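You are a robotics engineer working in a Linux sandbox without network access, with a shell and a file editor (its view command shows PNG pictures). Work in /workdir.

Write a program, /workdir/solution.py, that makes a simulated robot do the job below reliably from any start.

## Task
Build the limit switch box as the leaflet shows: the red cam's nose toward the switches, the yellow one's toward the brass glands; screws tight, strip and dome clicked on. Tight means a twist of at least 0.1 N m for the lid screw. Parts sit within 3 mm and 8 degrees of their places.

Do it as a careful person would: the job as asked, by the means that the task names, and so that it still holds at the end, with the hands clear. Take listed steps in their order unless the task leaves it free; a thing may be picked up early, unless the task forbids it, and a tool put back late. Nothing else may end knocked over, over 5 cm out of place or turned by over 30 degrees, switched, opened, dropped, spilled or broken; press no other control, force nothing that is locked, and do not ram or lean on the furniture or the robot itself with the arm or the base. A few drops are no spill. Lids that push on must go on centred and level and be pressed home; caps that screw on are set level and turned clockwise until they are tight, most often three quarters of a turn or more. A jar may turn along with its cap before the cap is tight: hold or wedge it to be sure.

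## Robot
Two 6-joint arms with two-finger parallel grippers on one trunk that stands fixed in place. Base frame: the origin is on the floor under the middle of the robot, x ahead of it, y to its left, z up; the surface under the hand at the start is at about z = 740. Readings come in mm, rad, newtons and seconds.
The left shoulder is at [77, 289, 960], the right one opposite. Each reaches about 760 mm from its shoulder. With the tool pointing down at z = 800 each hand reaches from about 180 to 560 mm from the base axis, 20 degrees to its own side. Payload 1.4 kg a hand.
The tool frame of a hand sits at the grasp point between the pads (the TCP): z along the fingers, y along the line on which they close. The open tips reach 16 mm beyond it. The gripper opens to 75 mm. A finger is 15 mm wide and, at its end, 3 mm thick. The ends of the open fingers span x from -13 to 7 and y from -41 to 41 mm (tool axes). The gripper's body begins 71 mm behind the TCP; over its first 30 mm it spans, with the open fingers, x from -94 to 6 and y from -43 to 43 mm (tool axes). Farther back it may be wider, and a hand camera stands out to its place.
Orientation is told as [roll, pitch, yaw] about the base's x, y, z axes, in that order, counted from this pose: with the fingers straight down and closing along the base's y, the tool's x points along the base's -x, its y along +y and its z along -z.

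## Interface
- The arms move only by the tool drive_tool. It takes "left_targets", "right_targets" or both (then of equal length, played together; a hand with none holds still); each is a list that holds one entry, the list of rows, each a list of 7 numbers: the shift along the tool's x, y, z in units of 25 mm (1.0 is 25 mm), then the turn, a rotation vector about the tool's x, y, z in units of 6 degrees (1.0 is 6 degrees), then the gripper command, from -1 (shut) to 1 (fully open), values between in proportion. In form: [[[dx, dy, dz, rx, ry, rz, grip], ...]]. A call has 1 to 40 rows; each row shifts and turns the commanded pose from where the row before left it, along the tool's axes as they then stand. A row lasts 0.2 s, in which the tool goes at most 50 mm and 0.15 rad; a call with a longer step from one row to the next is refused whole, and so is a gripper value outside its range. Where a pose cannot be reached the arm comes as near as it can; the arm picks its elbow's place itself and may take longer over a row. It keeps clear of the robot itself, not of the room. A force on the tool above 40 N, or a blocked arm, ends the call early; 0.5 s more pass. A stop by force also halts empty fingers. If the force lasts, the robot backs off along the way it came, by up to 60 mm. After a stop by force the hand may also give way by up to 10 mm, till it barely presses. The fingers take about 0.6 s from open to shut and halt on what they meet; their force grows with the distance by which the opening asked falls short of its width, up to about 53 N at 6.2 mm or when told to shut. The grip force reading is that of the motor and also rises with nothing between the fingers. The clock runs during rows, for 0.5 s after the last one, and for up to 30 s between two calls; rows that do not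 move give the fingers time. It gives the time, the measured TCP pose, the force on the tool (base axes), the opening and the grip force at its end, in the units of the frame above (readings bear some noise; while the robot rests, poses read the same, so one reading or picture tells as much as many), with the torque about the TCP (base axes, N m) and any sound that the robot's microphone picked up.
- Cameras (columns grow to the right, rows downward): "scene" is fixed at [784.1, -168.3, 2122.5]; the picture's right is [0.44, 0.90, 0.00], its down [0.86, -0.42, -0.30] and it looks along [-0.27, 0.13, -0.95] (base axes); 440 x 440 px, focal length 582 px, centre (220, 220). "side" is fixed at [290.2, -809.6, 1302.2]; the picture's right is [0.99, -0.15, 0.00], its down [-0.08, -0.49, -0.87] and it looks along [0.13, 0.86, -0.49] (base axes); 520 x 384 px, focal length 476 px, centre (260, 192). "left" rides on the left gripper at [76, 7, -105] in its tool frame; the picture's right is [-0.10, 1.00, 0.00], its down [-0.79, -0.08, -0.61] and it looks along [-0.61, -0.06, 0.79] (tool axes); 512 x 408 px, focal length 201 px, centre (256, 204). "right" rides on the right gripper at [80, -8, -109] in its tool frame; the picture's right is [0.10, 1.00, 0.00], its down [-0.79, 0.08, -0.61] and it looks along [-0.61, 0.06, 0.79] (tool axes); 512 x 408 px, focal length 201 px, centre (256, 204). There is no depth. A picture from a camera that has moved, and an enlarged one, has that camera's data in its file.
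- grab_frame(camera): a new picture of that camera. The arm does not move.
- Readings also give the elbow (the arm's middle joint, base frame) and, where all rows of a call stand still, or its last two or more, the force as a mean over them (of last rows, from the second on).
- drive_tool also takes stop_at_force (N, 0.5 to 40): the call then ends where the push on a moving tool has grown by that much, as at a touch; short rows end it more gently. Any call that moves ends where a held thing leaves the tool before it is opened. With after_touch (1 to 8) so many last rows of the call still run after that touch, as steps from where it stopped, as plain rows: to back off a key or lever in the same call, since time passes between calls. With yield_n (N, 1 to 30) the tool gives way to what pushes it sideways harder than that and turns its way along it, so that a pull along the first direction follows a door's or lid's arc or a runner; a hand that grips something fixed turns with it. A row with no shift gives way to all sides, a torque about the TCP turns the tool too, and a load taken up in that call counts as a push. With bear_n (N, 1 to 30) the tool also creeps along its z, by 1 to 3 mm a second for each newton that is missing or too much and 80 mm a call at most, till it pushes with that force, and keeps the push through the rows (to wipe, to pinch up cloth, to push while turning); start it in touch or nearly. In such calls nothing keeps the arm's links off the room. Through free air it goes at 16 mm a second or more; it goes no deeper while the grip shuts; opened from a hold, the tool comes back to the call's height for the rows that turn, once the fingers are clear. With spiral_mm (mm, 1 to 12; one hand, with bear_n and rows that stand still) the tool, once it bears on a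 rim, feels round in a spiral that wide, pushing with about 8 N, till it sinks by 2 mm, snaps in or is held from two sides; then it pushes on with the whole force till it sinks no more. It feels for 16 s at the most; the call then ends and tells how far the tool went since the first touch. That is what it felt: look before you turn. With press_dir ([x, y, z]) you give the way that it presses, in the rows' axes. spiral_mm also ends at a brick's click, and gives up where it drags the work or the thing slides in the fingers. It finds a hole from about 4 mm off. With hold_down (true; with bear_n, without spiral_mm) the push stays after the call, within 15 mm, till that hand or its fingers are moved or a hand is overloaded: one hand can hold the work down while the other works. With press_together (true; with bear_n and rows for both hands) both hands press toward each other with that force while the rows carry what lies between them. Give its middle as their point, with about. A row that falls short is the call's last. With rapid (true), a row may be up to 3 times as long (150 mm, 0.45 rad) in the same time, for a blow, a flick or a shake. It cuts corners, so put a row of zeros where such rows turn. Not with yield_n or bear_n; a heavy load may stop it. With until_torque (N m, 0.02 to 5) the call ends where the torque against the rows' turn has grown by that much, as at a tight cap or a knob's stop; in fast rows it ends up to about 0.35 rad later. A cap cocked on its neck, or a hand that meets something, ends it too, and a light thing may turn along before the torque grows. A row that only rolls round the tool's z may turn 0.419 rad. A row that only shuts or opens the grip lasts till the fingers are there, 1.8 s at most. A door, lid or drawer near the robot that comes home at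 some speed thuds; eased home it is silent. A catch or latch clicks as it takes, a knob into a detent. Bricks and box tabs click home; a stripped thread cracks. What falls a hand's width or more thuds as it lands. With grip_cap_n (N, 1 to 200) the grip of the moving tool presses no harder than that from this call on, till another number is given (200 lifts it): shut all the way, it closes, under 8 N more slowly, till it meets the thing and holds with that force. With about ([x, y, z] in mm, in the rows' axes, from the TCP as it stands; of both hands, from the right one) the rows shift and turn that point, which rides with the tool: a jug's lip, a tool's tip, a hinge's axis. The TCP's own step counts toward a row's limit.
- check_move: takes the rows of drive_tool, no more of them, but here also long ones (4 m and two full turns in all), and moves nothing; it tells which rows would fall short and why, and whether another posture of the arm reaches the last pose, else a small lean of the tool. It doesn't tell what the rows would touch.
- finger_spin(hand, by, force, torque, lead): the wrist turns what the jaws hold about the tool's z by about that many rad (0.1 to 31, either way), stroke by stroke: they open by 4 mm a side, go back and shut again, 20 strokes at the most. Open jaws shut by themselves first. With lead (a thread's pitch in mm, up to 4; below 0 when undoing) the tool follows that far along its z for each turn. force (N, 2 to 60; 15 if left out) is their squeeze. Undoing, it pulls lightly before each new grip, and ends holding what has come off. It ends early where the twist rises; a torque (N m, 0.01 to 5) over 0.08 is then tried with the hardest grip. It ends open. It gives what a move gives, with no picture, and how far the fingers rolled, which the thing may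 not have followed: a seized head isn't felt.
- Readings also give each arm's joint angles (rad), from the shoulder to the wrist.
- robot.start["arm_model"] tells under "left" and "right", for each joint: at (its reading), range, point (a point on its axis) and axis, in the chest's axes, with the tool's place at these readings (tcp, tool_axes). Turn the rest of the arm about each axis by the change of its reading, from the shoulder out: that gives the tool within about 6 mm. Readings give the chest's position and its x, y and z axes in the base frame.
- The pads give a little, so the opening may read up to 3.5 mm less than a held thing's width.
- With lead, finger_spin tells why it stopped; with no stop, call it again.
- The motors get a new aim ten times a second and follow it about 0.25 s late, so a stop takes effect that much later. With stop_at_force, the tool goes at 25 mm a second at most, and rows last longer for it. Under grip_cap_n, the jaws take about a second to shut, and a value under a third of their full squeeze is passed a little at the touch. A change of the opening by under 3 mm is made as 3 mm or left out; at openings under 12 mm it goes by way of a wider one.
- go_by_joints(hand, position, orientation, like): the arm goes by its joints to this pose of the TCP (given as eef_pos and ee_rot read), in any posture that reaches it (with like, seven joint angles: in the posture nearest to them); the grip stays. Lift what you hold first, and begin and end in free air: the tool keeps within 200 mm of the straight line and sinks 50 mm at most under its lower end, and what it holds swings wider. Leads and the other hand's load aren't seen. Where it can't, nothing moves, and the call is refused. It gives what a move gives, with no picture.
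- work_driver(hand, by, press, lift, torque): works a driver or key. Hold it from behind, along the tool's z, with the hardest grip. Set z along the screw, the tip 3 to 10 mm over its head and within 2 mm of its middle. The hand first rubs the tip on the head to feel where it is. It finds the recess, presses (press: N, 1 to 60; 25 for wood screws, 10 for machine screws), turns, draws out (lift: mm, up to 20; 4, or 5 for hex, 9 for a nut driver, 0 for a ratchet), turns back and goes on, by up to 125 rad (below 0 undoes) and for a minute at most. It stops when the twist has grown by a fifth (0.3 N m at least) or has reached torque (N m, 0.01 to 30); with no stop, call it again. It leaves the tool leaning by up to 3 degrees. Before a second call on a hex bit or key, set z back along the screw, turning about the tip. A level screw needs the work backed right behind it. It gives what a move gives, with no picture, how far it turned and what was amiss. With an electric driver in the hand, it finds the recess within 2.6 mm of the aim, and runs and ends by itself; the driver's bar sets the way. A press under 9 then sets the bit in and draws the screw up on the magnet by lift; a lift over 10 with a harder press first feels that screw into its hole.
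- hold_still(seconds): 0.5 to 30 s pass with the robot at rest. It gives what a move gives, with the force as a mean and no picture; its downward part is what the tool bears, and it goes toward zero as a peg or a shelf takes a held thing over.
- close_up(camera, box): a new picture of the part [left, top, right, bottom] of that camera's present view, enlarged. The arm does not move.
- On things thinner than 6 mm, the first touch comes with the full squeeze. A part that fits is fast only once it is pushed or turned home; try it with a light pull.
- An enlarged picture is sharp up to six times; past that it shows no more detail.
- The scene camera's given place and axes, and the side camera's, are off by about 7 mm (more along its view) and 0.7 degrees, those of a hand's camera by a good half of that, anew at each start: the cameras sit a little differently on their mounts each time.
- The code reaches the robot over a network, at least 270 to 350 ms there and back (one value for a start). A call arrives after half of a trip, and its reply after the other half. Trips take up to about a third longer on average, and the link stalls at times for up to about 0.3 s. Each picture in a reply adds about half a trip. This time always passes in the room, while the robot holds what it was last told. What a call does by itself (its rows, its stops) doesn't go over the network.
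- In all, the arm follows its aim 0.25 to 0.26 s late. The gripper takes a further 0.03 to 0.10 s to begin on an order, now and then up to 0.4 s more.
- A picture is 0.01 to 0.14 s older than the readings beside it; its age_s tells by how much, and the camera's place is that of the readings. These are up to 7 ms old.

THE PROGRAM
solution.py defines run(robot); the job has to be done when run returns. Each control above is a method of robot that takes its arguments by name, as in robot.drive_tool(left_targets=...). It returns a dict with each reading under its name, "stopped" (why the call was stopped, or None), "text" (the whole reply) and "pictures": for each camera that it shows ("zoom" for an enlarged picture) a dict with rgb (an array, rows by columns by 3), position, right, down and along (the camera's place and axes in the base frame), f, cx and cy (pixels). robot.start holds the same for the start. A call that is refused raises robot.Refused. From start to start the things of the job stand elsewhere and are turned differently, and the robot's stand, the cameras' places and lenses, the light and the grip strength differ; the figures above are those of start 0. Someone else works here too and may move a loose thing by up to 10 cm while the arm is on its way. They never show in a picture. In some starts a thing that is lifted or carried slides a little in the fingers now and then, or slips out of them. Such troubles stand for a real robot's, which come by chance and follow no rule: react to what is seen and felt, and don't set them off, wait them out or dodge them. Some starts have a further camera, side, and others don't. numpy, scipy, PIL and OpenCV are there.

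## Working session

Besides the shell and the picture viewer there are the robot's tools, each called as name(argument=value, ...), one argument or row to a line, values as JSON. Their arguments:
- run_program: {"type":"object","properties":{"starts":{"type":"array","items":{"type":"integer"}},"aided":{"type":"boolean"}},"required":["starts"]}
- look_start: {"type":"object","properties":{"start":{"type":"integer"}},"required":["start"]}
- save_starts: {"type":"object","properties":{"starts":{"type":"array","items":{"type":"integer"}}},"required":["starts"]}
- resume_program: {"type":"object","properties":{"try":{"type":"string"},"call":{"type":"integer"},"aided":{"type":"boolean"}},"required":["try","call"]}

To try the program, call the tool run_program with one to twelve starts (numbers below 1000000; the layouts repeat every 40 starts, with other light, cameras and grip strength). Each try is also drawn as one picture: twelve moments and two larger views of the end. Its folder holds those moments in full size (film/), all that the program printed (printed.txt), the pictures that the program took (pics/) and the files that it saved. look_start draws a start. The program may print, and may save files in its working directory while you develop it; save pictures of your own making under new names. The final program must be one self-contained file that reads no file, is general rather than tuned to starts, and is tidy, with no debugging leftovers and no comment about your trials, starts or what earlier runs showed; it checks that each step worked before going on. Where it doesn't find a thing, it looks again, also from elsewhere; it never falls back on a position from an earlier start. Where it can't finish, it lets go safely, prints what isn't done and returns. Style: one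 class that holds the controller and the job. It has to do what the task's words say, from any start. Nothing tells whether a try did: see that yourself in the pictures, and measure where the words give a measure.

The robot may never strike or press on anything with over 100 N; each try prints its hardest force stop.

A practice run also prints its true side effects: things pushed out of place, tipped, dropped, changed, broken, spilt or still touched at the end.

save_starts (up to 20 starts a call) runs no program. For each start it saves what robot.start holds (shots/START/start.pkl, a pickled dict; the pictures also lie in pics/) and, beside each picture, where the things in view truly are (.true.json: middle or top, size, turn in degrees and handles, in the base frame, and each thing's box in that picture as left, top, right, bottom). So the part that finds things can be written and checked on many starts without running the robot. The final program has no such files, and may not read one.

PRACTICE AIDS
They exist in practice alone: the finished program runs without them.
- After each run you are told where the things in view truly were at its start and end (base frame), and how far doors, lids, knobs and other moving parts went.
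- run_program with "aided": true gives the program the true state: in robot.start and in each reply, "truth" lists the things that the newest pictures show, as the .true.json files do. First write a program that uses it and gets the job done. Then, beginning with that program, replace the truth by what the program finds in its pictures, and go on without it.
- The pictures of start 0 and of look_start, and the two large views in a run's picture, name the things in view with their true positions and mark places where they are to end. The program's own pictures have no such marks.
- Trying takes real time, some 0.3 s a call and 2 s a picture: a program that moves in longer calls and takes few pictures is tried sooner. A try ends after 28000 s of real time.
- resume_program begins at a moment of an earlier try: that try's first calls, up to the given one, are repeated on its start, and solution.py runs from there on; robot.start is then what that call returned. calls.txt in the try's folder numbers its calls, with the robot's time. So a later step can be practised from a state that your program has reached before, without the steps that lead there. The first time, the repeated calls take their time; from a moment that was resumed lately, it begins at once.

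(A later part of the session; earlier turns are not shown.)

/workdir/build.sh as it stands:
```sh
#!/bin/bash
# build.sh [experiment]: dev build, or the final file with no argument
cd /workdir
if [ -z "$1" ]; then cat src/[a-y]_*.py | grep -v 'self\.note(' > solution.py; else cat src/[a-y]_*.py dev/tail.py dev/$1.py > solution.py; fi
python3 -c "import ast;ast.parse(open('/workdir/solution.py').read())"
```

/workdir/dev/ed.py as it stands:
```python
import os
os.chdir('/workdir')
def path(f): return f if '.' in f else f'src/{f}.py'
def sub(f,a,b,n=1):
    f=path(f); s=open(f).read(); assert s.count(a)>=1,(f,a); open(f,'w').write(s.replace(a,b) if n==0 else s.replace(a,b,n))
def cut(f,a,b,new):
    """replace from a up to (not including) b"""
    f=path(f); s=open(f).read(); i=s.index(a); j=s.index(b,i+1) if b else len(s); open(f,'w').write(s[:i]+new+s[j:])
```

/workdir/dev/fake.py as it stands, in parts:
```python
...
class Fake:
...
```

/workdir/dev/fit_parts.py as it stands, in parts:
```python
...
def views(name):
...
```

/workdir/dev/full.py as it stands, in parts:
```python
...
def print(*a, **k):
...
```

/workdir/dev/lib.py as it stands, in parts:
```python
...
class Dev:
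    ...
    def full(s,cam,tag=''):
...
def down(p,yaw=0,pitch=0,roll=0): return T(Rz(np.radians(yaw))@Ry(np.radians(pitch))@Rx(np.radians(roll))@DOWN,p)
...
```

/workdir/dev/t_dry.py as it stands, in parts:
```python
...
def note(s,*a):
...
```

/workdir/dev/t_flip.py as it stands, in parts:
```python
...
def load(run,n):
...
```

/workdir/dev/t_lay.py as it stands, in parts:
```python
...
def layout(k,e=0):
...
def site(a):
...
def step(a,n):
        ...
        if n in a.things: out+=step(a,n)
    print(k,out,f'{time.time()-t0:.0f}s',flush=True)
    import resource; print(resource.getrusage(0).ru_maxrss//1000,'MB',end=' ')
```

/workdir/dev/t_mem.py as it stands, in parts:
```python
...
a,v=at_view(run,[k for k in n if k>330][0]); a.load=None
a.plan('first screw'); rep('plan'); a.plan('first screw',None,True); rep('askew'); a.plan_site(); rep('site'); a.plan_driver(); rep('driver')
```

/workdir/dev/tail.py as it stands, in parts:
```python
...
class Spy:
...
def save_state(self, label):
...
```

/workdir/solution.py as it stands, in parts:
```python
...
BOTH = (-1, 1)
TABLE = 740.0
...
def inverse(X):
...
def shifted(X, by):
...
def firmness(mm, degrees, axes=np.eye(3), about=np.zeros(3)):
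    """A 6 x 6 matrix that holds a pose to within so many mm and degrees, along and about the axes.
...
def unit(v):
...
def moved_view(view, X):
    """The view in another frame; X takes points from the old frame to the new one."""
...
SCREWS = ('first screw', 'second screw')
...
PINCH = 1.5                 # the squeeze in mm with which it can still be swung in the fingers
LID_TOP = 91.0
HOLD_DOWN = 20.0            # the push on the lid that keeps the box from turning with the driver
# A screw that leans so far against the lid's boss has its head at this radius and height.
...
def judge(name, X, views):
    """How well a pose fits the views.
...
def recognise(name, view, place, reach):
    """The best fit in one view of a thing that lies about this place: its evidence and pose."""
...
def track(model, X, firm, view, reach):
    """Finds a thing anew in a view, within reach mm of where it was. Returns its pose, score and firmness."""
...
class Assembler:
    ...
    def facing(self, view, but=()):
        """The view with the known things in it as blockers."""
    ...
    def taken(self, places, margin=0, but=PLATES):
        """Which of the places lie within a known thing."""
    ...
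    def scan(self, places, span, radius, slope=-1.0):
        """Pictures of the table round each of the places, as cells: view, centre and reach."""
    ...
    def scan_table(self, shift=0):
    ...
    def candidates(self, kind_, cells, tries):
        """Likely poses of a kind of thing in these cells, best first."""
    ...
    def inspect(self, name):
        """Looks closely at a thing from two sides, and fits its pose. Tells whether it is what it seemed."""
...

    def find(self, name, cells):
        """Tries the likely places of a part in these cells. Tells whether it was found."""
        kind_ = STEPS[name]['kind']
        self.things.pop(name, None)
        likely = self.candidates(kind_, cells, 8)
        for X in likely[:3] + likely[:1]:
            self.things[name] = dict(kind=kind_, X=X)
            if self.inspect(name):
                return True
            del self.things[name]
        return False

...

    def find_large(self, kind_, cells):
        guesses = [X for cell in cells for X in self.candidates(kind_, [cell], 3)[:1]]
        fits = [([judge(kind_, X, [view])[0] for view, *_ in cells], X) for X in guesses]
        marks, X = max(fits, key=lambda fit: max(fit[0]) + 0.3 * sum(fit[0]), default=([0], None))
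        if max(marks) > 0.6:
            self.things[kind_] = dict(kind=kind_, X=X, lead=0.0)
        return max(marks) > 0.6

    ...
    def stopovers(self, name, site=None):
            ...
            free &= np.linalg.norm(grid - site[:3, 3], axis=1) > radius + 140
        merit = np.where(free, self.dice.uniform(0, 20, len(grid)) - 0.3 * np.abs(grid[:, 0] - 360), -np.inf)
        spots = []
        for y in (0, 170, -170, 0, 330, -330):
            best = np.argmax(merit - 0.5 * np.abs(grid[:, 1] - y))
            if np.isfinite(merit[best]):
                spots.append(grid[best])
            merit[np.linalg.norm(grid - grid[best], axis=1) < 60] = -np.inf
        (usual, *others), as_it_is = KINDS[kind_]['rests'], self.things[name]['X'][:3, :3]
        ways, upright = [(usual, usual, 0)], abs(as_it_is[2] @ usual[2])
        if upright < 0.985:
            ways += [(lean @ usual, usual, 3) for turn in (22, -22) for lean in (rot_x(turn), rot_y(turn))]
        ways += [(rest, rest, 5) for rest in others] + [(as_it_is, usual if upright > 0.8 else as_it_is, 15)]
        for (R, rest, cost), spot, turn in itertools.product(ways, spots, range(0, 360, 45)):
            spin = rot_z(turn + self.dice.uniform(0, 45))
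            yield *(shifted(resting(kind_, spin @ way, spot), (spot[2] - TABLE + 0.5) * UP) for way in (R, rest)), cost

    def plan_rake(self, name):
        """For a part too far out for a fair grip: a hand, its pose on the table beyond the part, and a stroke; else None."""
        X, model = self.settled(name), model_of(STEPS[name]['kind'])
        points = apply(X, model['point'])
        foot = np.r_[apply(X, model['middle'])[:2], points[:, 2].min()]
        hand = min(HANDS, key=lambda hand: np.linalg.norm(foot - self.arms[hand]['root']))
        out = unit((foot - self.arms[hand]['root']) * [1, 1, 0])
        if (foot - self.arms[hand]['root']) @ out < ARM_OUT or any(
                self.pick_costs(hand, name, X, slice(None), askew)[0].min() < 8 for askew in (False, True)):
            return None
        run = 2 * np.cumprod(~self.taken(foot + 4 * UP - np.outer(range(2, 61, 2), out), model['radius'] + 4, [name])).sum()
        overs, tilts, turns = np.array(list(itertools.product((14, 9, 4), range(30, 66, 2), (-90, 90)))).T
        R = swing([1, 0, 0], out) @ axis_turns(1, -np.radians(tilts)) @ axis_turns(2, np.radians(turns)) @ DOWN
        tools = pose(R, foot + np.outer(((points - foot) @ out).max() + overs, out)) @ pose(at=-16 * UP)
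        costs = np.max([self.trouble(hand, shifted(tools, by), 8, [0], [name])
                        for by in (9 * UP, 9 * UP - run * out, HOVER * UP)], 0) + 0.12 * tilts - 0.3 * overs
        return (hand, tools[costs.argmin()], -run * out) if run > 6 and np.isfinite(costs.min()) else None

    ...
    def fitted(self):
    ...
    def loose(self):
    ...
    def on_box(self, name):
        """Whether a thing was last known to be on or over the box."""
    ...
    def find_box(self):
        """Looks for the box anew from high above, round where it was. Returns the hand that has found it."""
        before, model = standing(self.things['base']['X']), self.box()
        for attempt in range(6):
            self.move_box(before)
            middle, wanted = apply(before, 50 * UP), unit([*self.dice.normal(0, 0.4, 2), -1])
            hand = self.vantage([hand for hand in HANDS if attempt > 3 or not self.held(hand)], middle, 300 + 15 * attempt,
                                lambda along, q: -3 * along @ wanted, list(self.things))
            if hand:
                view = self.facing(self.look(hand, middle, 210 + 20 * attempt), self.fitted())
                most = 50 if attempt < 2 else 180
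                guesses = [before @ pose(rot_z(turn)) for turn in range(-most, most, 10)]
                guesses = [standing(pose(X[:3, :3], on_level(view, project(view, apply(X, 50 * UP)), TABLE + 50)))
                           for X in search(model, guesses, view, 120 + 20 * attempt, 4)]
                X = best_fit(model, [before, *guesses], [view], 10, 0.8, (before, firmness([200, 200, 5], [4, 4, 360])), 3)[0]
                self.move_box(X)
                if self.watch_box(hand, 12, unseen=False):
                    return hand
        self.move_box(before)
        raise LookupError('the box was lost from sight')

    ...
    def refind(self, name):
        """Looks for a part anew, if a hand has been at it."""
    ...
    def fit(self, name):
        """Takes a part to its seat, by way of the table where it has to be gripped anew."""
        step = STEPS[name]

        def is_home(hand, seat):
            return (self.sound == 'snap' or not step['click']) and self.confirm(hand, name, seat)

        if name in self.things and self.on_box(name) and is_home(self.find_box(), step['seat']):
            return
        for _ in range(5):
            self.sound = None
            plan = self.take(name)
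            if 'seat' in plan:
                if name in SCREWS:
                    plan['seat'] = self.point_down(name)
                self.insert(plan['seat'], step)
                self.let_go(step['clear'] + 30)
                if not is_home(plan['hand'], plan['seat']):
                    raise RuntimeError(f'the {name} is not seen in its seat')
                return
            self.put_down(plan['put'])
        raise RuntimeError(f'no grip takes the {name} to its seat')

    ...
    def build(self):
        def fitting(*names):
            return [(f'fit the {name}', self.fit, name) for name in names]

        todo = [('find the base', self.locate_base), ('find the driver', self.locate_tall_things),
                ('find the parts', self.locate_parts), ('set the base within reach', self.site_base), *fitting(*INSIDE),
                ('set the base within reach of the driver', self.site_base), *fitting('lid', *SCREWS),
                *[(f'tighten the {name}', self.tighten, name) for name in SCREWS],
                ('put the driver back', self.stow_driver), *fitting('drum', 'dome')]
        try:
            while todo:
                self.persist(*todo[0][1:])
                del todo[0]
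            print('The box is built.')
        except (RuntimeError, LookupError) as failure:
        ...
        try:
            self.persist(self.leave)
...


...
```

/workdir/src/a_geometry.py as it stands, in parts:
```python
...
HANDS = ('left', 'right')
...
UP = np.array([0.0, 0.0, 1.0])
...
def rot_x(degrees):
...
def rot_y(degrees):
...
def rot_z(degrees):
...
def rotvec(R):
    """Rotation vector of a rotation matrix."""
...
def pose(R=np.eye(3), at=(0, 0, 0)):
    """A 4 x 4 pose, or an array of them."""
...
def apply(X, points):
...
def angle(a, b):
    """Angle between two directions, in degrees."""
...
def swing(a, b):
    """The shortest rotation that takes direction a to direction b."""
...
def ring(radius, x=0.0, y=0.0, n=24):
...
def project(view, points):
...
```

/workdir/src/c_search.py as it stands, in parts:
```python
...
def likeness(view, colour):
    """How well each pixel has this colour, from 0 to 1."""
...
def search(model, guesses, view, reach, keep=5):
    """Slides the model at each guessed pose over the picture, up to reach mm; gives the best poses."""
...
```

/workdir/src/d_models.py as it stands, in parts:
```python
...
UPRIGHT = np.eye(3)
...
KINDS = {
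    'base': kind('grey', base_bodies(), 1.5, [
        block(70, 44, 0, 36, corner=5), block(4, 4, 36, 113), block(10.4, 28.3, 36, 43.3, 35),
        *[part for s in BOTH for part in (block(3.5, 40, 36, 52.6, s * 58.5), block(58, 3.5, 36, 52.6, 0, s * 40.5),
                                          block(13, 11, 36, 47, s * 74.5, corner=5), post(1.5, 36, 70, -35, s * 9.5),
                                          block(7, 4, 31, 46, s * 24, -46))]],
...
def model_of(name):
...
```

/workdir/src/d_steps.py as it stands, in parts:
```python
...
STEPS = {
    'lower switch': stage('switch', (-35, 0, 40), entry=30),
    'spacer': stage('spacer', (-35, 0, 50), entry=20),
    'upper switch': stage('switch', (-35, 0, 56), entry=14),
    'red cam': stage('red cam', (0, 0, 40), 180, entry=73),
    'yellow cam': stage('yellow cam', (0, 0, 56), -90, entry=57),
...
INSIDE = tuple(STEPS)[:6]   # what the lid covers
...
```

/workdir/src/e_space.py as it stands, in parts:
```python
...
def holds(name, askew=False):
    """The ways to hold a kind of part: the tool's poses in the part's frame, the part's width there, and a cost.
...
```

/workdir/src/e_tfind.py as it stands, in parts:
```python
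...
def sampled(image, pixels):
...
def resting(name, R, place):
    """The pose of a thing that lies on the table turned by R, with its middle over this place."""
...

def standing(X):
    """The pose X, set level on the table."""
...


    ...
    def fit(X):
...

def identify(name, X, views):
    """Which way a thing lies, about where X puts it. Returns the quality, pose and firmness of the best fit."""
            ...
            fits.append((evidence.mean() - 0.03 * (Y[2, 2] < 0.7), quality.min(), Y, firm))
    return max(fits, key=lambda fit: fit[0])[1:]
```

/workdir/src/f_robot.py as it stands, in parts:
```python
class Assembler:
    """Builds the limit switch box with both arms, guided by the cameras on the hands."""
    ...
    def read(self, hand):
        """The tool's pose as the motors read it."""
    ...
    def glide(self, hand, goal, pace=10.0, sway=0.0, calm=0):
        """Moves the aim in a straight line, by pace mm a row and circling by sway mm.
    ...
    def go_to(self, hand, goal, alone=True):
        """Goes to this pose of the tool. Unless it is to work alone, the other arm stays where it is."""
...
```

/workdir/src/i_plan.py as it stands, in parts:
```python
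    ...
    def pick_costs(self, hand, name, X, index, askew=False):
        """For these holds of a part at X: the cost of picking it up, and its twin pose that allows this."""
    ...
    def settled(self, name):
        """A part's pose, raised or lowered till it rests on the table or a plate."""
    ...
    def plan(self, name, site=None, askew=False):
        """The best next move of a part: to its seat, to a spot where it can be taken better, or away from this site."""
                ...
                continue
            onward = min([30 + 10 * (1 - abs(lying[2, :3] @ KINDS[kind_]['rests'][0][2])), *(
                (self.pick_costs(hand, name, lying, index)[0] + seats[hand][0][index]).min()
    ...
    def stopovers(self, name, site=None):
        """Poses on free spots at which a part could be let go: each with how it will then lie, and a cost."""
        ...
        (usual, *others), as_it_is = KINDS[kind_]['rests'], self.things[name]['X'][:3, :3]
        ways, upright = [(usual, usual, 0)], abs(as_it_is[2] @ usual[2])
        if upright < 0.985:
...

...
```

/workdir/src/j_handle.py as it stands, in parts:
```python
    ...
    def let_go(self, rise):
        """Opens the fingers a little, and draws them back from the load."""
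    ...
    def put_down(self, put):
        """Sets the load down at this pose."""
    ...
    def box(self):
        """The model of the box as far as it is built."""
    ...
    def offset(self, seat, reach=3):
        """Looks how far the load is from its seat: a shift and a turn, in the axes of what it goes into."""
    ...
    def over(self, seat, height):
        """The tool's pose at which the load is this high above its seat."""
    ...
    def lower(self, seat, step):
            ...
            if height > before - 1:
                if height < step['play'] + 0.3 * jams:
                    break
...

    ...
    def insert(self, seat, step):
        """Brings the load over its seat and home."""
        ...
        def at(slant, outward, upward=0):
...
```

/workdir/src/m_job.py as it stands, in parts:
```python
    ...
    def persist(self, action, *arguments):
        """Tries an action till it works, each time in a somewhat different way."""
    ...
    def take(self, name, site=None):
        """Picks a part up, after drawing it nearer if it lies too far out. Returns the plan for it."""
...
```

```bash
cd /workdir/dev; grep -n "^def swing" -A8 ../src/a_geometry.py; cat > e_tmp.py <<'E'
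from ed import *
sub('e_tfind','''def identify(name, X, views):''','''def rim_first(X, view):
    """The dome's pose X, turned over if the grey rim of its mouth shows at the other end."""
    rims = np.array([np.c_[ring(24, n=40), np.full(40, height)] for height in np.arange(-2, 4, 0.5)])
    return max(X, X @ pose(rot_x(180), 28 * UP),
               key=lambda Y: sampled(likeness(view, 'grey'), project(view, apply(Y, rims))).mean(1).max() + 0.06 * Y[2, 2])


def identify(name, X, views):''')
sub('e_tfind','''    return max(fits, key=lambda fit: fit[0])[1:]
''','''    _, quality, X, firm = max(fits, key=lambda fit: fit[0])
    return quality, rim_first(X, views[0]) if name == 'dome' else X, firm
''')
sub('j_handle',"if height < step['play'] + 0.3 * jams:","if height < step['play'] + (0.3 + 0.7 * step['click']) * jams:")
sub('e_tfind','''def standing(X):''','''def uprightness(name, R):
    """1 where a thing turned by R lies the usual way up, -1 where it lies upside down."""
    return (R[2, :3] @ KINDS[name]['twins'][:, :3, :3] @ KINDS[name]['rests'][0][2]).max()


def standing(X):''')
sub('i_plan',"(1 - abs(lying[2, :3] @ KINDS[kind_]['rests'][0][2]))","(1 - uprightness(kind_, lying))")
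sub('i_plan',"abs(as_it_is[2] @ usual[2])","uprightness(kind_, as_it_is)")
E
python3 e_tmp.py; cat > t_over.py <<'E'
# can the planner right each part from each way of lying?
from t_lay import *
W={'over':rot_x(180),'x90':rot_x(90),'x-90':rot_x(-90),'y90':rot_y(90)}
cases=[('dome','over'),('dome','x90'),('drum','over'),('drum','x90'),('red cam','over'),('red cam','x90'),('strip','over'),('strip','y90'),('lower switch','over'),('lower switch','x90'),('spacer','y90'),('first screw','over')]
for k in map(int,sys.argv[1:]):
  a0=layout(k); site(a0); box=a0.things
  for n,w in cases:
    a0.things={m:dict(t) for m,t in box.items()}; a=a0; K=STEPS[n]['kind']; t0=time.time()
    for m in list(STEPS)[:list(STEPS).index(n)]: a.things[m].update(X=a.things['base']['X']@STEPS[m]['seat'],seat=STEPS[m]['seat'])
    spot=next(a.stopovers(n))[0]; R=rot_z(40*k)@W[w]@(rot_z(-24) if 'cam' in K else np.eye(3))
    a.things[n]['X']=resting(K,R,spot[:3,3]); a.things[n]['X']=a.settled(n); out=''
    for _ in range(5):
        try: p=a.plan(n)
        except RuntimeError: out+=' NONE'; break
        if 'seat' in p: out+=f" SEAT {p['cost']:.0f}"; break
        Y=p['put']; rests=[*KINDS[K]['rests'],rot_x(180)]
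        R=min((swing(Y[:3,:3]@tw[:3,:3]@r[2],UP) for r in rests for tw in KINDS[K]['twins']),key=lambda R:np.linalg.norm(rotvec(R)))
        a.things[n]['X']=resting(K,R@Y[:3,:3],apply(Y,model_of(K)['middle'])); a.things[n]['X'][2,3]+=4; out+=f" put({p['cost']:.0f}{'A' if p['askew'] else ''} {angle(Y[:3,2],UP):.0f})"
        a.things[n]['X']=a.settled(n)
    print(k,n,w,out,f'{time.time()-t0:.0f}s',flush=True)
E
export OMP_NUM_THREADS=1 OPENBLAS_NUM_THREADS=1; (timeout 500 python3 t_over.py 17 > /tmp/o1.txt 2>&1 &); timeout 500 python3 t_over.py 14 > /tmp/o2.txt 2>&1; sleep 10; cat /tmp/o1.txt /tmp/o2.txt
```

```text
117:def swing(a, b):
118-    """The shortest rotation that takes direction a to direction b."""
119-    axis = cross(unit(a), unit(b))
120-    if np.linalg.norm(axis) < 1e-9:
121-        axis = cross(unit(a), unit([0.3, 0.5, 0.7]))
122-    return rot(unit(axis) * np.radians(angle(a, b)))
123-
124-
125-def heading(X):
17 dome over  put(69 180) put(51 90) put(8 22) SEAT 0 92s
17 dome x90  SEAT 7 2s
17 drum over  put(60 180) put(59 180) put(59 180) put(59 180) put(59 180) 18s
17 drum x90  put(9 22) SEAT 0 13s
17 red cam over  put(69 180) put(69 180) put(69 180) put(69 180) put(69 180) 18s
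17 red cam x90  put(9 22) SEAT 0 6s
17 strip over  put(60 180) put(59 180) put(59 180) put(59 180) put(59 180) 12s
17 strip y90  put(50 90) put(10 22) SEAT 1 11s
17 lower switch over  put(67A 180) put(60 180) put(60 180) put(60 180) put(60 180) 12s
17 lower switch x90  put(51 90) put(50 90) put(50 90) put(50 90) put(50 90) 13s
14 dome over  put(16 90) SEAT 6 5s
14 dome x90  put(8 22) SEAT 0 94s
14 drum over  put(59 180) put(59 180) put(59 180) put(59 180) put(59 180) 20s
14 drum x90  put(8 22) SEAT 0 14s
14 red cam over  put(69 180) put(69 180) put(69 180) put(69 180) put(69 180) 16s
14 red cam x90  put(50 90) put(9 22) SEAT 0 13s
14 strip over  put(60 180) put(59 180) put(59 180) put(59 180) put(59 180) 16s
14 strip y90  put(9 22) SEAT 1 8s
14 lower switch over  put(60 180) put(60 180) put(60 180) put(60 180) put(60 180) 8s
14 lower switch x90  put(50 90) put(50 90) put(50 90) put(50 90) put(50 90) 16s
14 spacer y90  put(12 22) SEAT 3 3s
14 first screw over  put(12 100) SEAT 2 8s
```

```bash
cd /workdir; python3 - <<'E'
import glob,re
for f in sorted(glob.glob('runs/0[34][8235]_*/log.txt')):
    if f[5:8] in('032','033','035','048'): continue
    L=open(f).read().split('\n'); sl=[]; plan=''
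    for i,l in enumerate(L):
        if 'PLAN lid' in l and 'False' in l: plan=l.split()[-1]; 
        if 'SLID' in l:
            n=re.search(r'load (\D+) ',L[i-1]); v=[float(x) for x in re.findall(r'-?\d+\.\d*',l.split('SLID')[1])]
            if n and (max(map(abs,v[:3]))>2.5 or max(map(abs,v[3:]))>4): sl.append(n[1].split()[-1][:5]+(str([round(x) for x in v]) if n[1]=='lid' else ''))
        if 'slipped' in l: sl.append('OUT:'+l.split('the ')[1].split()[0])
    g=[l.split('grip lid')[1].split()[0] for l in L if 'grip lid' in l]
    print(f[5:-8].replace('_start','/'),plan,*g,*sl,end=' | ')
E
grep -n -B14 -A3 "lid slipped" runs/042_start83/log.txt | cut -c1-170
```

```text
038/69 30.0 53.0 53.0 space drive dome | 038/70 30.0 53.4 drive | 038/71 30.0 53.4 base lid[3, 0, 2, 0, 0, 0] screw drive drive drive drive | 038/72 15.0 53.6 | 038/73  | 038/74 30.0 53.4 | 038/75 30.0 53.3 cam drive drive | 038/76 30.0 53.4 base switc screw drive drive drive drive | 038/77 15.0 53.1 | 038/78 0.0 53.0 53.4 drive drive | 038/79 0.0 53.4 drive | 038/86 30.0 53.4 drive | 042/80  | 042/81 30.0 53.4 cam drive drive | 042/82 30.0 53.4 drive dome dome | 042/83 0.0 53.4 53.4 strip OUT:lid drive drive drive dome | 042/84 15.0 53.0 drive drive | 042/85 0.0 53.0 base space lid[0, 0, 3, 0, 0, 0] screw drive | 042/87 15.0 53.4 screw screw drive drive | 042/88 15.0 53.4 strip screw drive drive dome | 042/89 0.0 53.3 53.1 | 042/90  | 042/91 30.0 53.0 strip drive drive drive | 042/92  | 043/100 15.0 53.1 cam strip lid[3, 0, 6, 0, 0, 1] screw drive | 043/101 15.0 53.0 drive drive | 043/102 15.0 53.0 screw | 043/103 30.0 53.1 | 043/104 15.0 53.1 drive drive drive | 043/93 15.0 53.2 screw drive drive drive drive | 043/94 30.0 53.0 OUT:base space drive drive dome | 043/95 0.0 53.4 screw dome | 043/96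 30.0 53.5 screw | 043/97 15.0 53.4 switc drive | 043/98 30.0 53.0 cam lid[5, 0, -3, 0, 5, 0] screw drive | 043/99 15.0 53.1 screw drive drive | 045/105 15.0 53.2 drive drive | 045/106 30.0 53.4 OUT:base OUT:base drive drive drive | 045/107 30.0 53.0 drive drive drum | 045/108 15.0 53.6 space cam drive drive | 045/109 30.0 53.0 screw drive drive | 045/110 30.0 53.5 drive drive drive drive dome | 045/111 30.0 53.5 space screw drive drive drive | 045/112 15.0 53.0 screw | 045/113 30.0 52.8 drive drive drive | 045/114 30.0 53.0 lid[4, 0, -1, 0, 2, 1] drive drive | 045/115 30.0 53.4 cam base | 045/116 30.0 53.4 strip screw | 304-[475 1066s cpu107] box 0.67 [ 1.19  0.2   0.7   0.05 -0.26 -0.09] [0.09 0.08 0.1 ]
305-[475 1066s cpu107] OFFSET [-0.25 -0.01  0.43  0.04  0.38 -0.4 ] [0.7, -0.8, -2.8]
306-[480 1072s cpu107] box 0.64 [-0.69  0.06 -0.21 -0.02  0.04 -0.08] [0.1  0.09 0.13]
307-[480 1072s cpu107] CONFIRM strip 1.09 [ 0.05 -0.06  0.62 -0.48  0.54 -0.18]
308-[480 1072s cpu107] STATE strip
309-[480 1072s cpu108] SITE 1.19 inf [368.77 -60.34] -155.37 [368.77 -60.34] -155.37
310-[480 1072s cpu108] STATE set_the_base_within_reach_of_the_driver
311-[480 1072s cpu109] PLAN lid right 0.37 False 55 15.0
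312-   [483] drive_tool {'grip_cap_n': 200} None 
313-[484 1090s cpu109] watch lid 0.98 0.26 [-1.21 -0.18 -0.32]
314-[486 1095s cpu109] watch lid 0.99 0.27 [0.42 1.17 0.45]
315-[488 1099s cpu109] watch lid 0.98 0.14 [ 0.22 -0.3   0.05]
316-[490 1106s cpu109] grip lid 53.4 55 52.8 [-0.16  0.02 -0.59]
317-   [492] drive_tool {} stopped in row 5 (right hand): the held thing left the tool; the commanded pose is now the measured one stopped in row 5 (right hand): the held
318:[492 1110s cpu109] MISHAP the lid slipped out of the fingers
319-[499 1121s cpu110] box 0.65 [-0.01 -0.31 -0.53 -0.29  0.02  0.01] [0.23 0.3  0.45]
320-[502 1129s cpu110] box 0.63 [ 0.03  0.09  0.86  0.38  0.1  -0.06] [0.28 0.28 0.43]
321-[504 1129s cpu110] box 0.62 [-0.02  0.    0.06  0.02  0.02  0.01] [0.19 0.2  0.3 ]
```

```bash
cd /workdir/dev; cat > e_tmp.py <<'E'
from ed import *
cut('i_plan',"        (usual, *others), as_it_is =","    def plan_rake",'''        ways = releases(kind_, self.things[name]['X'][:3, :3])
        for (R, drop, rest, cost), spot, turn in itertools.product(ways, spots, range(0, 360, 45)):
            spin, rise = rot_z(turn + self.dice.uniform(0, 45)), spot[2] - TABLE + 0.5
            yield (shifted(resting(kind_, spin @ R, spot), (rise + drop) * UP),
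                   shifted(resting(kind_, spin @ rest, spot), rise * UP), cost)

''')
sub('e_tfind','''def standing(X):''','''def releases(name, R):
    """Ways to let go of a part that now lies turned by R: its turn and height then, how it will lie, and a cost."""
    def tipping_into(rest, cost, lean=22, drop=0):
        return [(turn(side * lean) @ rest, drop, rest, cost) for side in BOTH for turn in (rot_x, rot_y)]

    (usual, *others), upright = KINDS[name]['rests'], uprightness(name, R)
    ways = [(usual, 0, usual, 0), *tipping_into(usual, 3) * int(upright < 0.985), *[(rest, 0, rest, 5) for rest in others]]
    if name == 'switch' and upright < 0.5:
        ways += [way for lean in (40, 65) for drop in (2, 14, 26) for way in tipping_into(usual, 10 + drop / 2, lean, drop)]
    elif upright < -0.5:
        ways += [way for rest in others if abs(rest[2, 2]) < 0.5 for way in tipping_into(rest, 8)]
    return ways + [(R, 0, usual if upright > 0.8 else R, 15)]


def standing(X):''')
sub('d_steps',"LID_TOP = 91.0\n","FLOOR, RIM = 36.0, 52.6     # of the base\nLID_TOP = 91.0\n")
cut('h_survey',"    def find(self, name, cells):","    def find_large",'''    def verify(self, name, likely):
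        """Inspects a part at the first few of these poses. Tells whether it was found."""
        for X in likely[:3] + likely[:1]:
            self.things[name] = dict(kind=STEPS[name]['kind'], X=X)
            if self.inspect(name):
                return True
            del self.things[name]
        return False

    def find(self, name, cells):
        """Looks for a part on the table in these cells. Tells whether it was found."""
        self.things.pop(name, None)
        return self.verify(name, self.candidates(STEPS[name]['kind'], cells, 8))

    def find_on_box(self, name):
        """Looks for a part that has fallen down its guides, into the base or onto the box. Tells whether it was found."""
        kind_, model, box = STEPS[name]['kind'], model_of(STEPS[name]['kind']), self.things['base']['X']
        level = pose(at=UP * (LID_TOP if 'lid' in self.fitted() else RIM if name == 'lid' else FLOOR))
        places = [(0, 0, 0)] if name == 'lid' else list(itertools.product((-42, -14, 14, 42), (-24, 0, 24), [0]))
        fits = []
        for view, *_ in self.scan(apply(level @ box, [(-20, 0, 0), (20, 0, 0)]), 250 + model['radius'], 80 + model['radius']):
            view = self.facing(view)
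            X = track(model, box @ STEPS[name]['seat'], firmness(3, 6), view, 6)[0]
            fits.append((judge(kind_, X, [view])[1], X))
            for place in apply(box, places):
                evidence, X = recognise(kind_, moved_view(view, inverse(level)), place, 12 + 0.5 * model['radius'])
                if evidence > 0 and (name == 'lid' or not self.taken([apply(level @ X, model['middle'])])[0]):
                    fits.append((evidence, level @ X))
        return self.verify(name, [X for evidence, X in sorted(fits, key=lambda fit: -fit[0]) if evidence > 0.2])

    def seek(self, name, near=None):
        """Searches anew for a part: round where it was last and on the box, then all over the table."""
        self.things.pop(name, None)
        nearby = near is not None and (
            self.find(name, self.scan([(*near[:2], TABLE + 8)], 370, 150)) or self.find_on_box(name)
            or self.find(name, self.scan(np.c_[ring(130, *near[:2], 5), np.full(5, TABLE + 8)], 370, 150)))
        if not (nearby or any(self.find(name, self.scan_table(shift)) or self.find_on_box(name) for shift in (0, 70))):
            raise LookupError(f'the {name} was not found')

''')
sub('j_handle','''        """Looks for the box anew from high above, round where it was. Returns the hand that has found it."""
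        before, model = standing(self.things['base']['X']), self.box()
''','''        """Looks for the box anew round where it was: from above, or aslant under a loose lid. Returns the hand that did."""
        before, model = standing(self.things['base']['X']), self.box()
        covered = not self.load and 'lid' in self.loose() and self.on_box('lid')
        if covered:
            self.refind('lid')
''')
sub('j_handle',"unit([*self.dice.normal(0, 0.4, 2), -1])","unit([*self.dice.normal(0, 3 if covered else 0.4, 2), -1])")
sub('m_job','''        """Takes a part to its seat, by way of the table where it has to be gripped anew."""
        step = STEPS[name]
''','''        """Takes a part to its seat unless it is seen there; by way of the table where it has to be gripped anew."""
        step = STEPS[name]
        self.things.get(name, {}).pop('seat', None)
''')
sub('m_job','''                ('set the base within reach of the driver', self.site_base), *fitting('lid', *SCREWS),
                *[(f'tighten''','''                *[(f'see that the {name} is still on', self.fit, name) for name in ('upper switch', 'yellow cam')],
                ('set the base within reach of the driver', self.site_base), *fitting('lid', *SCREWS),
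                *[(f'tighten''')
E
python3 e_tmp.py; cd ..; ./build.sh; awk 'length>126 {print FNR": "length}' solution.py; cd dev; sed -i "s/^cases=.*/cases=[('drum','over'),('red cam','over'),('strip','over'),('lower switch','over'),('lower switch','x90'),('first screw','over'),('spacer','y90')]/" t_over.py
export OMP_NUM_THREADS=1 OPENBLAS_NUM_THREADS=1; (timeout 400 python3 t_over.py 17 > /tmp/o1.txt 2>&1 &); timeout 400 python3 t_over.py 14 > /tmp/o2.txt 2>&1; sleep 10; cat /tmp/o1.txt /tmp/o2.txt
```

```text
17 drum over  put(53 112) put(49 90) put(8 22) SEAT 0 19s
17 red cam over  put(54 112) put(50 90) put(50 90) put(9 22) SEAT 0 18s
17 strip over  put(60 180) put(53 112) put(10 22) SEAT 1 14s
17 lower switch over  put(61 180) put(60 180) put(60 180) put(60 180) put(60 180) 8s
17 lower switch x90  put(18 65) put(18 65) put(18 65) put(18 65) put(18 65) 27s
14 drum over  put(53 112) put(49 90) put(49 90) SEAT 2 17s
14 red cam over  put(69 180) put(69 180) put(54 112) put(50 90) put(50 90) 23s
14 strip over  put(54 112) put(50 90) put(10 22) SEAT 1 21s
14 lower switch over  put(60 180) put(60 180) put(60 180) put(60 180) put(60 180) 10s
14 lower switch x90  put(18 65) put(18 65) put(18 65) put(18 65) put(18 65) 33s
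14 first screw over  put(12 100) SEAT 2 9s
14 spacer y90  put(12 22) SEAT 3 4s
```

```bash
cd /workdir/dev; cat > e_tmp.py <<'E'
from ed import *
sub('e_tfind',"""        ways += [way for lean in (40, 65) for drop in (2, 14, 26) for way in tipping_into(usual, 10 + drop / 2, lean, drop)]
""","""        for lean, drop in itertools.product((45, 72), (2, 20, 38)):
            ways += tipping_into(usual, (lean + drop) / 4, lean, drop)
""")
E
python3 e_tmp.py; sed -i "s/^cases=.*/cases=[('lower switch','over'),('lower switch','x90')]/; s/rests=\[\*KINDS\[K\]\['rests'\],rot_x(180)\]/rests=[*KINDS[K]['rests'],rot_x(180)] if angle(Y[:3,2],UP)>80 else [UPRIGHT]/" t_over.py
export OMP_NUM_THREADS=1 OPENBLAS_NUM_THREADS=1; (timeout 400 python3 t_over.py 17 5 > /tmp/o1.txt 2>&1 &); timeout 400 python3 t_over.py 14 13 > /tmp/o2.txt 2>&1; sleep 10; cat /tmp/o1.txt /tmp/o2.txt
```

```text
14 lower switch over  put(60 180) put(60 180) put(36 72) SEAT 2 7s
14 lower switch x90  put(19 45) SEAT 2 6s
13 lower switch over  put(60 180) put(60 180) put(60 180) put(60 180) put(60 180) 10s
13 lower switch x90  put(19 45) SEAT 2 5s
```

```bash
cd /workdir/dev; cat /tmp/o1.txt; cat > /tmp/t1.py <<'E'
import sys; sys.path.insert(0,'/workdir/dev')
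from t_lay import *
a=layout(13); site(a); n='lower switch'; K='switch'
spot=next(a.stopovers(n))[0]; print(spot[:3,3])
T,W,C=holds(K)
for yaw in range(0,360,60):
    a.things[n]['X']=resting(K,rot_z(yaw)@rot_x(180),spot[:3,3]); X=a.settled(n)
    for h in HANDS:
        c=a.pick_costs(h,n,X,slice(None))[0]; at=X@T
        tilt=np.round(np.degrees(np.arcsin(at[:,2,0])))
        print(yaw,h,{int(t):round(float(c[tilt==t].min()),1) for t in np.unique(tilt[np.isfinite(c)])})
E
python3 /tmp/t1.py; grep -n "^GRIPPER" -B2 -A8 ../src/e_space.py
```

```text
17 lower switch over  put(67A 180) put(60 180) put(60 180) put(60 180) put(36 72) 16s
17 lower switch x90  put(20 45) SEAT 2 4s
5 lower switch over  put(63A 180) put(61 180) put(60 180) put(60 180) put(60 180) 13s
5 lower switch x90  put(21A 45) SEAT 2 8s
[346.84  34.55 740.5 ]
0 left {-30: 1.9}
0 right {-45: 2.4, -30: 1.9}
60 left {-30: 1.9, -15: 2.4, 0: 1.2, 15: 2.0}
60 right {-15: 2.4, 0: 1.3}
120 left {-45: 2.4, -30: 1.9}
120 right {-15: 3.1, 15: 2.1}
180 left {-45: 3.1, -30: 1.9}
180 right {-45: 2.4, -30: 1.9}
240 left {-30: 1.9, -15: 1.6, 0: 1.2, 15: 2.0}
240 right {-15: 1.6, 0: 1.3}
300 left {-45: 2.4, -30: 1.9, -15: 2.3}
300 right {-15: 3.1, 15: 2.1}
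75-
76-
77:GRIPPER = np.array([*[(x, y, -82, 17) for x in (-80, -56, -32, -8) for y in (-30, 0, 30)],
78-                    (-87, 0, -100, 28), (20, 0, -122, 18), (50, 0, -120, 18), *[(86, 6 * s, -117, 26) for s in BOTH],
79-                    *[(-44, 0, z, 38) for z in (-110, -140, -170)]], float)
80-
81-
82-@functools.lru_cache(64)
83-def hand_balls(opening):
84-    """The hand in the tool's frame; the last ones are the gripper's body and the camera."""
85-    balls = []
```

```bash
cd /workdir/dev; cat > /tmp/t1.py <<'E'
import sys; sys.path.insert(0,'/workdir/dev')
from t_lay import *
a=layout(13); site(a); n='lower switch'; K='switch'
for m in list(a.things):
    if m not in (n,'base'): del a.things[m]
a.things['base']['X'][1,3]=700
T,W,C=holds(K)
X=resting(K,rot_z(180)@rot_x(180),np.array([350,30,0]))
ok=np.zeros(len(T),bool)
for yaw in (0,180):
    X=resting(K,rot_z(yaw)@rot_x(180),np.array([350,30,0])); c=a.pick_costs('right',n,X,slice(None))[0]; ok|=np.isfinite(c)&((X@T)[:,2,0]<-0.65)
idx=np.flatnonzero(ok); print(len(idx))
for drop in (20,38,46):
  for x,y in itertools.product((360,480),(0,-170,-330)):
    r=[a.pick_costs('right',n,shifted(resting(K,rot_z(t)@rot_y(s*72),np.array([x,y,0])),drop*UP),idx)[0].min() for t in range(0,360,15) for s in BOTH]
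    print(drop,x,y,np.isfinite(r).sum(),np.round(min(r),1),end=' | ')
  print()
E
python3 /tmp/t1.py
```

```text
6
20 360 0 0 inf | 20 360 -170 0 inf | 20 360 -330 0 inf | 20 480 0 0 inf | 20 480 -170 0 inf | 20 480 -330 0 inf | 
38 360 0 0 inf | 38 360 -170 0 inf | 38 360 -330 0 inf | 38 480 0 0 inf | 38 480 -170 0 inf | 38 480 -330 0 inf | 
46 360 0 2 3.0 | 46 360 -170 5 3.0 | 46 360 -330 6 3.0 | 46 480 0 2 3.0 | 46 480 -170 4 3.0 | 46 480 -330 4 3.0 | 
```

```bash
cd /workdir/dev; sed -i 's/(2, 20, 38)):/(2, 22, 46)):/' ../src/e_tfind.py; cat > drops.py <<'E'


START = int(os.getcwd().split('start')[-1])
SETS = [[('lower switch', (30, 22, 30, 20)), ('lid', (0, 0, 25, 9)), ('drum', None), ('dome', 'flip')],
        [('red cam', (30, -20, 30, 0)), ('lower switch', 'flip'), ('lid', (18, 8, 70, 15)), ('drum', (44, 0, 25, 0))]]
SET = dict(SETS[START % 2])
_insert = Assembler.insert


def insert(self, seat, step):
    name, hand = self.load['name'], self.load['hand']
    how = SET.get(name)
    if not isinstance(how, tuple): return _insert(self, seat, step)
    SET[name] = None
    self.go_to(hand, self.over(seat, step['clear'] + 30)); self.offset(seat, 8)
    wrong = shifted(seat @ pose(rot_z(how[3])), (*how[:2], 0))
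    self.glide(hand, self.over(wrong, max(step['clear'] + 30, how[2])))
    self.glide(hand, self.over(wrong, how[2]), calm=4)
    self.let_go(40)
    raise RuntimeError(f'INJECTED drop of {name}')


Assembler.insert = insert


def flip(a, name):
    K = KINDS[STEPS[name]['kind']]; rests = K['rests']
    K['rests'] = [rot_x(180), *[r for r in rests if abs(r[2, 2]) < 0.5], UPRIGHT]
    a.seat_costs = lambda hand, name, tools, widths: (np.zeros(len(tools)), tools)
    try:
        for _ in range(5):
            a.put_down(a.take(name, pose(at=(900, 0, 740)))['put']); a.refind(name)
            if a.things[name]['X'][2, 2] < -0.9: break
    finally:
        K['rests'] = rests; del a.seat_costs
    a.note('FLIPPED', a.things[name]['X'][2, 2])


def run(robot):
    a = Assembler(Spy(robot))
    try:
        for f in (a.locate_base, a.locate_tall_things, a.locate_parts, a.site_base): a.persist(f)
        save_state(a, 'sited')
        for name, how in list(SET.items()):
            if how == 'flip':
                try: _persist(a, flip, a, name)
                except Exception: a.note(traceback.format_exc())
                save_state(a, 'flipped')
            a.persist(a.fit, name)
            print(name, 'seat' in a.things.get(name, {})); save_state(a, name.replace(' ', '_'))
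            if name in INSIDE and 'seat' in a.things.get(name, {}): a.persist(a.fit, name)
    except Exception:
        a.note(traceback.format_exc()); print('CRASHED')
E
cd ..; ./build.sh drops
```

```text
(no output)
```

run_program(
  starts=[14,19],
  aided=true,
)

```text
start 14: the program ran to its end; ended at 1028 s after 470 calls; force stops 0; side effects: none; picture: runs/050_start14/film.png
truly, at the start (base frame, mm): switch box base middle [398.0, 60.0, 796.0], turned 113.0 degrees; micro switch middle [328.0, 323.0, 753.0], turned -109.0 degrees; micro switch middle [312.0, 243.0, 753.0], turned -69.0 degrees; switch spacer middle [243.0, -92.0, 743.0], turned -127.0 degrees; red cam middle [233.0, 103.0, 748.0], turned -77.0 degrees; yellow cam middle [470.0, 422.0, 748.0], turned -141.0 degrees; switch box lid middle [522.0, -258.0, 775.0], turned 5.0 degrees; beacon drum middle [369.0, -183.0, 760.0], turned 108.0 degrees; terminal strip middle [196.0, 246.0, 748.0], turned 20.0 degrees; lid screw middle [286.0, -6.0, 744.0], turned -55.0 degrees; lid screw middle [317.0, -72.0, 744.0], turned -126.0 degrees; clear dome middle [188.0, -283.0, 755.0], turned 0.0 degrees; electric cross screwdriver middle [482.0, 274.0, 899.0], turned -89.0 degrees; way bar (green end pushed in: it drives in; red: o middle [478.0, 274.0, 848.0], slid to 5.0 (shut -5.0, open 5.0); electric cross screwdriver shaft middle [483.0, 274.0, 795.0], turned to 0.0 degrees (shut 0.0, open 360.0); leaflet middle [684.0, 73.0, 873.0], turned -78.0 degrees
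truly, at the end (base frame, mm): switch box base middle [359.0, 41.0, 796.0], turned -12.0 degrees; micro switch middle [328.0, 323.0, 753.0], turned -109.0 degrees; micro switch middle [368.0, 61.0, 783.0], turned -13.0 degrees; switch spacer middle [243.0, -92.0, 743.0], turned -127.0 degrees; red cam middle [233.0, 103.0, 748.0], turned -77.0 degrees; yellow cam middle [470.0, 422.0, 748.0], turned -141.0 degrees; switch box lid middle [522.0, -258.0, 775.0], turned 5.0 degrees; beacon drum middle [369.0, -183.0, 760.0], turned 108.0 degrees; terminal strip middle [196.0, 246.0, 748.0], turned 20.0 degrees; lid screw middle [286.0, -6.0, 744.0], turned -55.0 degrees; lid screw middle [317.0, -72.0, 744.0], turned -126.0 degrees; clear dome middle [188.0, -283.0, 755.0], turned 0.0 degrees; way bar (green end pushed in: it drives in; red: o middle [478.0, 274.0, 848.0], slid to 5.0 (shut -5.0, open 5.0); electric cross screwdriver middle [482.0, 274.0, 899.0], turned -89.0 degrees; electric cross screwdriver shaft middle [483.0, 274.0, 795.0], turned to 0.0 degrees (shut 0.0, open 360.0); leaflet middle [684.0, 73.0, 873.0], turned -78.0 degrees
truly, parts that move: way bar (green end pushed in: it drives in; red: o slides from -5 (shut) to 5 (open) mm: 5 at the start, 5 to 5 on the way, 5 at the end; electric cross screwdriver shaft turns from 0 (shut) to 360 (open) degrees: 0 at the start, 0 to 0 on the way, 0 at the end
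Mishap: INJECTED drop of lower switch
Mishap: the lower switch slipped out of the fingers
Mishap: the fingers missed the lower switch
Mishap: the fingers missed the lower switch
Mishap: the right hand did not get where it should
Mishap: the fingers missed the lower switch
Mishap: the lower switch slipped out of the fingers
CRASHED

start 19: the program ran to its end; ended at 1015 s after 530 calls; force stops 0; side effects: none; picture: runs/050_start19/film.png
truly, at the start (base frame, mm): switch box base middle [323.0, 18.0, 796.0], turned -36.0 degrees; micro switch middle [346.0, 311.0, 753.0], turned -72.0 degrees; micro switch middle [326.0, 256.0, 753.0], turned -95.0 degrees; switch spacer middle [211.0, 139.0, 743.0], turned 21.0 degrees; red cam middle [454.0, 407.0, 748.0], turned -70.0 degrees; yellow cam middle [339.0, 201.0, 756.0], turned -139.0 degrees; switch box lid middle [536.0, -260.0, 774.0], turned -153.0 degrees; beacon drum middle [519.0, 66.0, 752.0], turned -68.0 degrees; terminal strip middle [411.0, 153.0, 748.0], turned -43.0 degrees; lid screw middle [450.0, -45.0, 744.0], turned 128.0 degrees; lid screw middle [323.0, -107.0, 750.0], turned 172.0 degrees; clear dome middle [530.0, -10.0, 755.0], turned -93.0 degrees; electric cross screwdriver middle [485.0, 302.0, 899.0], turned -87.0 degrees; way bar (green end pushed in: it drives in; red: o middle [481.0, 302.0, 848.0], slid to 5.0 (shut -5.0, open 5.0); electric cross screwdriver shaft middle [486.0, 302.0, 795.0], turned to 0.0 degrees (shut 0.0, open 360.0)
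truly, at the end (base frame, mm): switch box base middle [373.0, 21.0, 796.0], turned 26.0 degrees; micro switch middle [346.0, 311.0, 753.0], turned -72.0 degrees; micro switch middle [343.0, 9.0, 785.0], turned 26.0 degrees; switch spacer middle [211.0, 139.0, 743.0], turned 21.0 degrees; red cam middle [369.0, 22.0, 788.0], turned -153.0 degrees; yellow cam middle [339.0, 201.0, 756.0], turned -139.0 degrees; switch box lid middle [386.0, 69.0, 811.0], turned -144.0 degrees; beacon drum middle [519.0, 66.0, 752.0], turned -68.0 degrees; terminal strip middle [411.0, 153.0, 748.0], turned -43.0 degrees; lid screw middle [450.0, -45.0, 744.0], turned 128.0 degrees; lid screw middle [323.0, -107.0, 750.0], turned 172.0 degrees; clear dome middle [530.0, -10.0, 755.0], turned -93.0 degrees; leaflet middle [696.0, 87.0, 873.0], turned -93.0 degrees; electric cross screwdriver middle [485.0, 302.0, 899.0], turned -87.0 degrees; way bar (green end pushed in: it drives in; red: o middle [481.0, 302.0, 848.0], slid to 5.0 (shut -5.0, open 5.0); electric cross screwdriver shaft middle [486.0, 302.0, 795.0], turned to 0.0 degrees (shut 0.0, open 360.0)
truly, parts that move: way bar (green end pushed in: it drives in; red: o slides from -5 (shut) to 5 (open) mm: 5 at the start, 5 to 5 on the way, 5 at the end; electric cross screwdriver shaft turns from 0 (shut) to 360 (open) degrees: 0 at the start, 0 to 0 on the way, 0 at the end
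Mishap: INJECTED drop of red cam
red cam True
lower switch True
Mishap: INJECTED drop of lid
CRASHED
```

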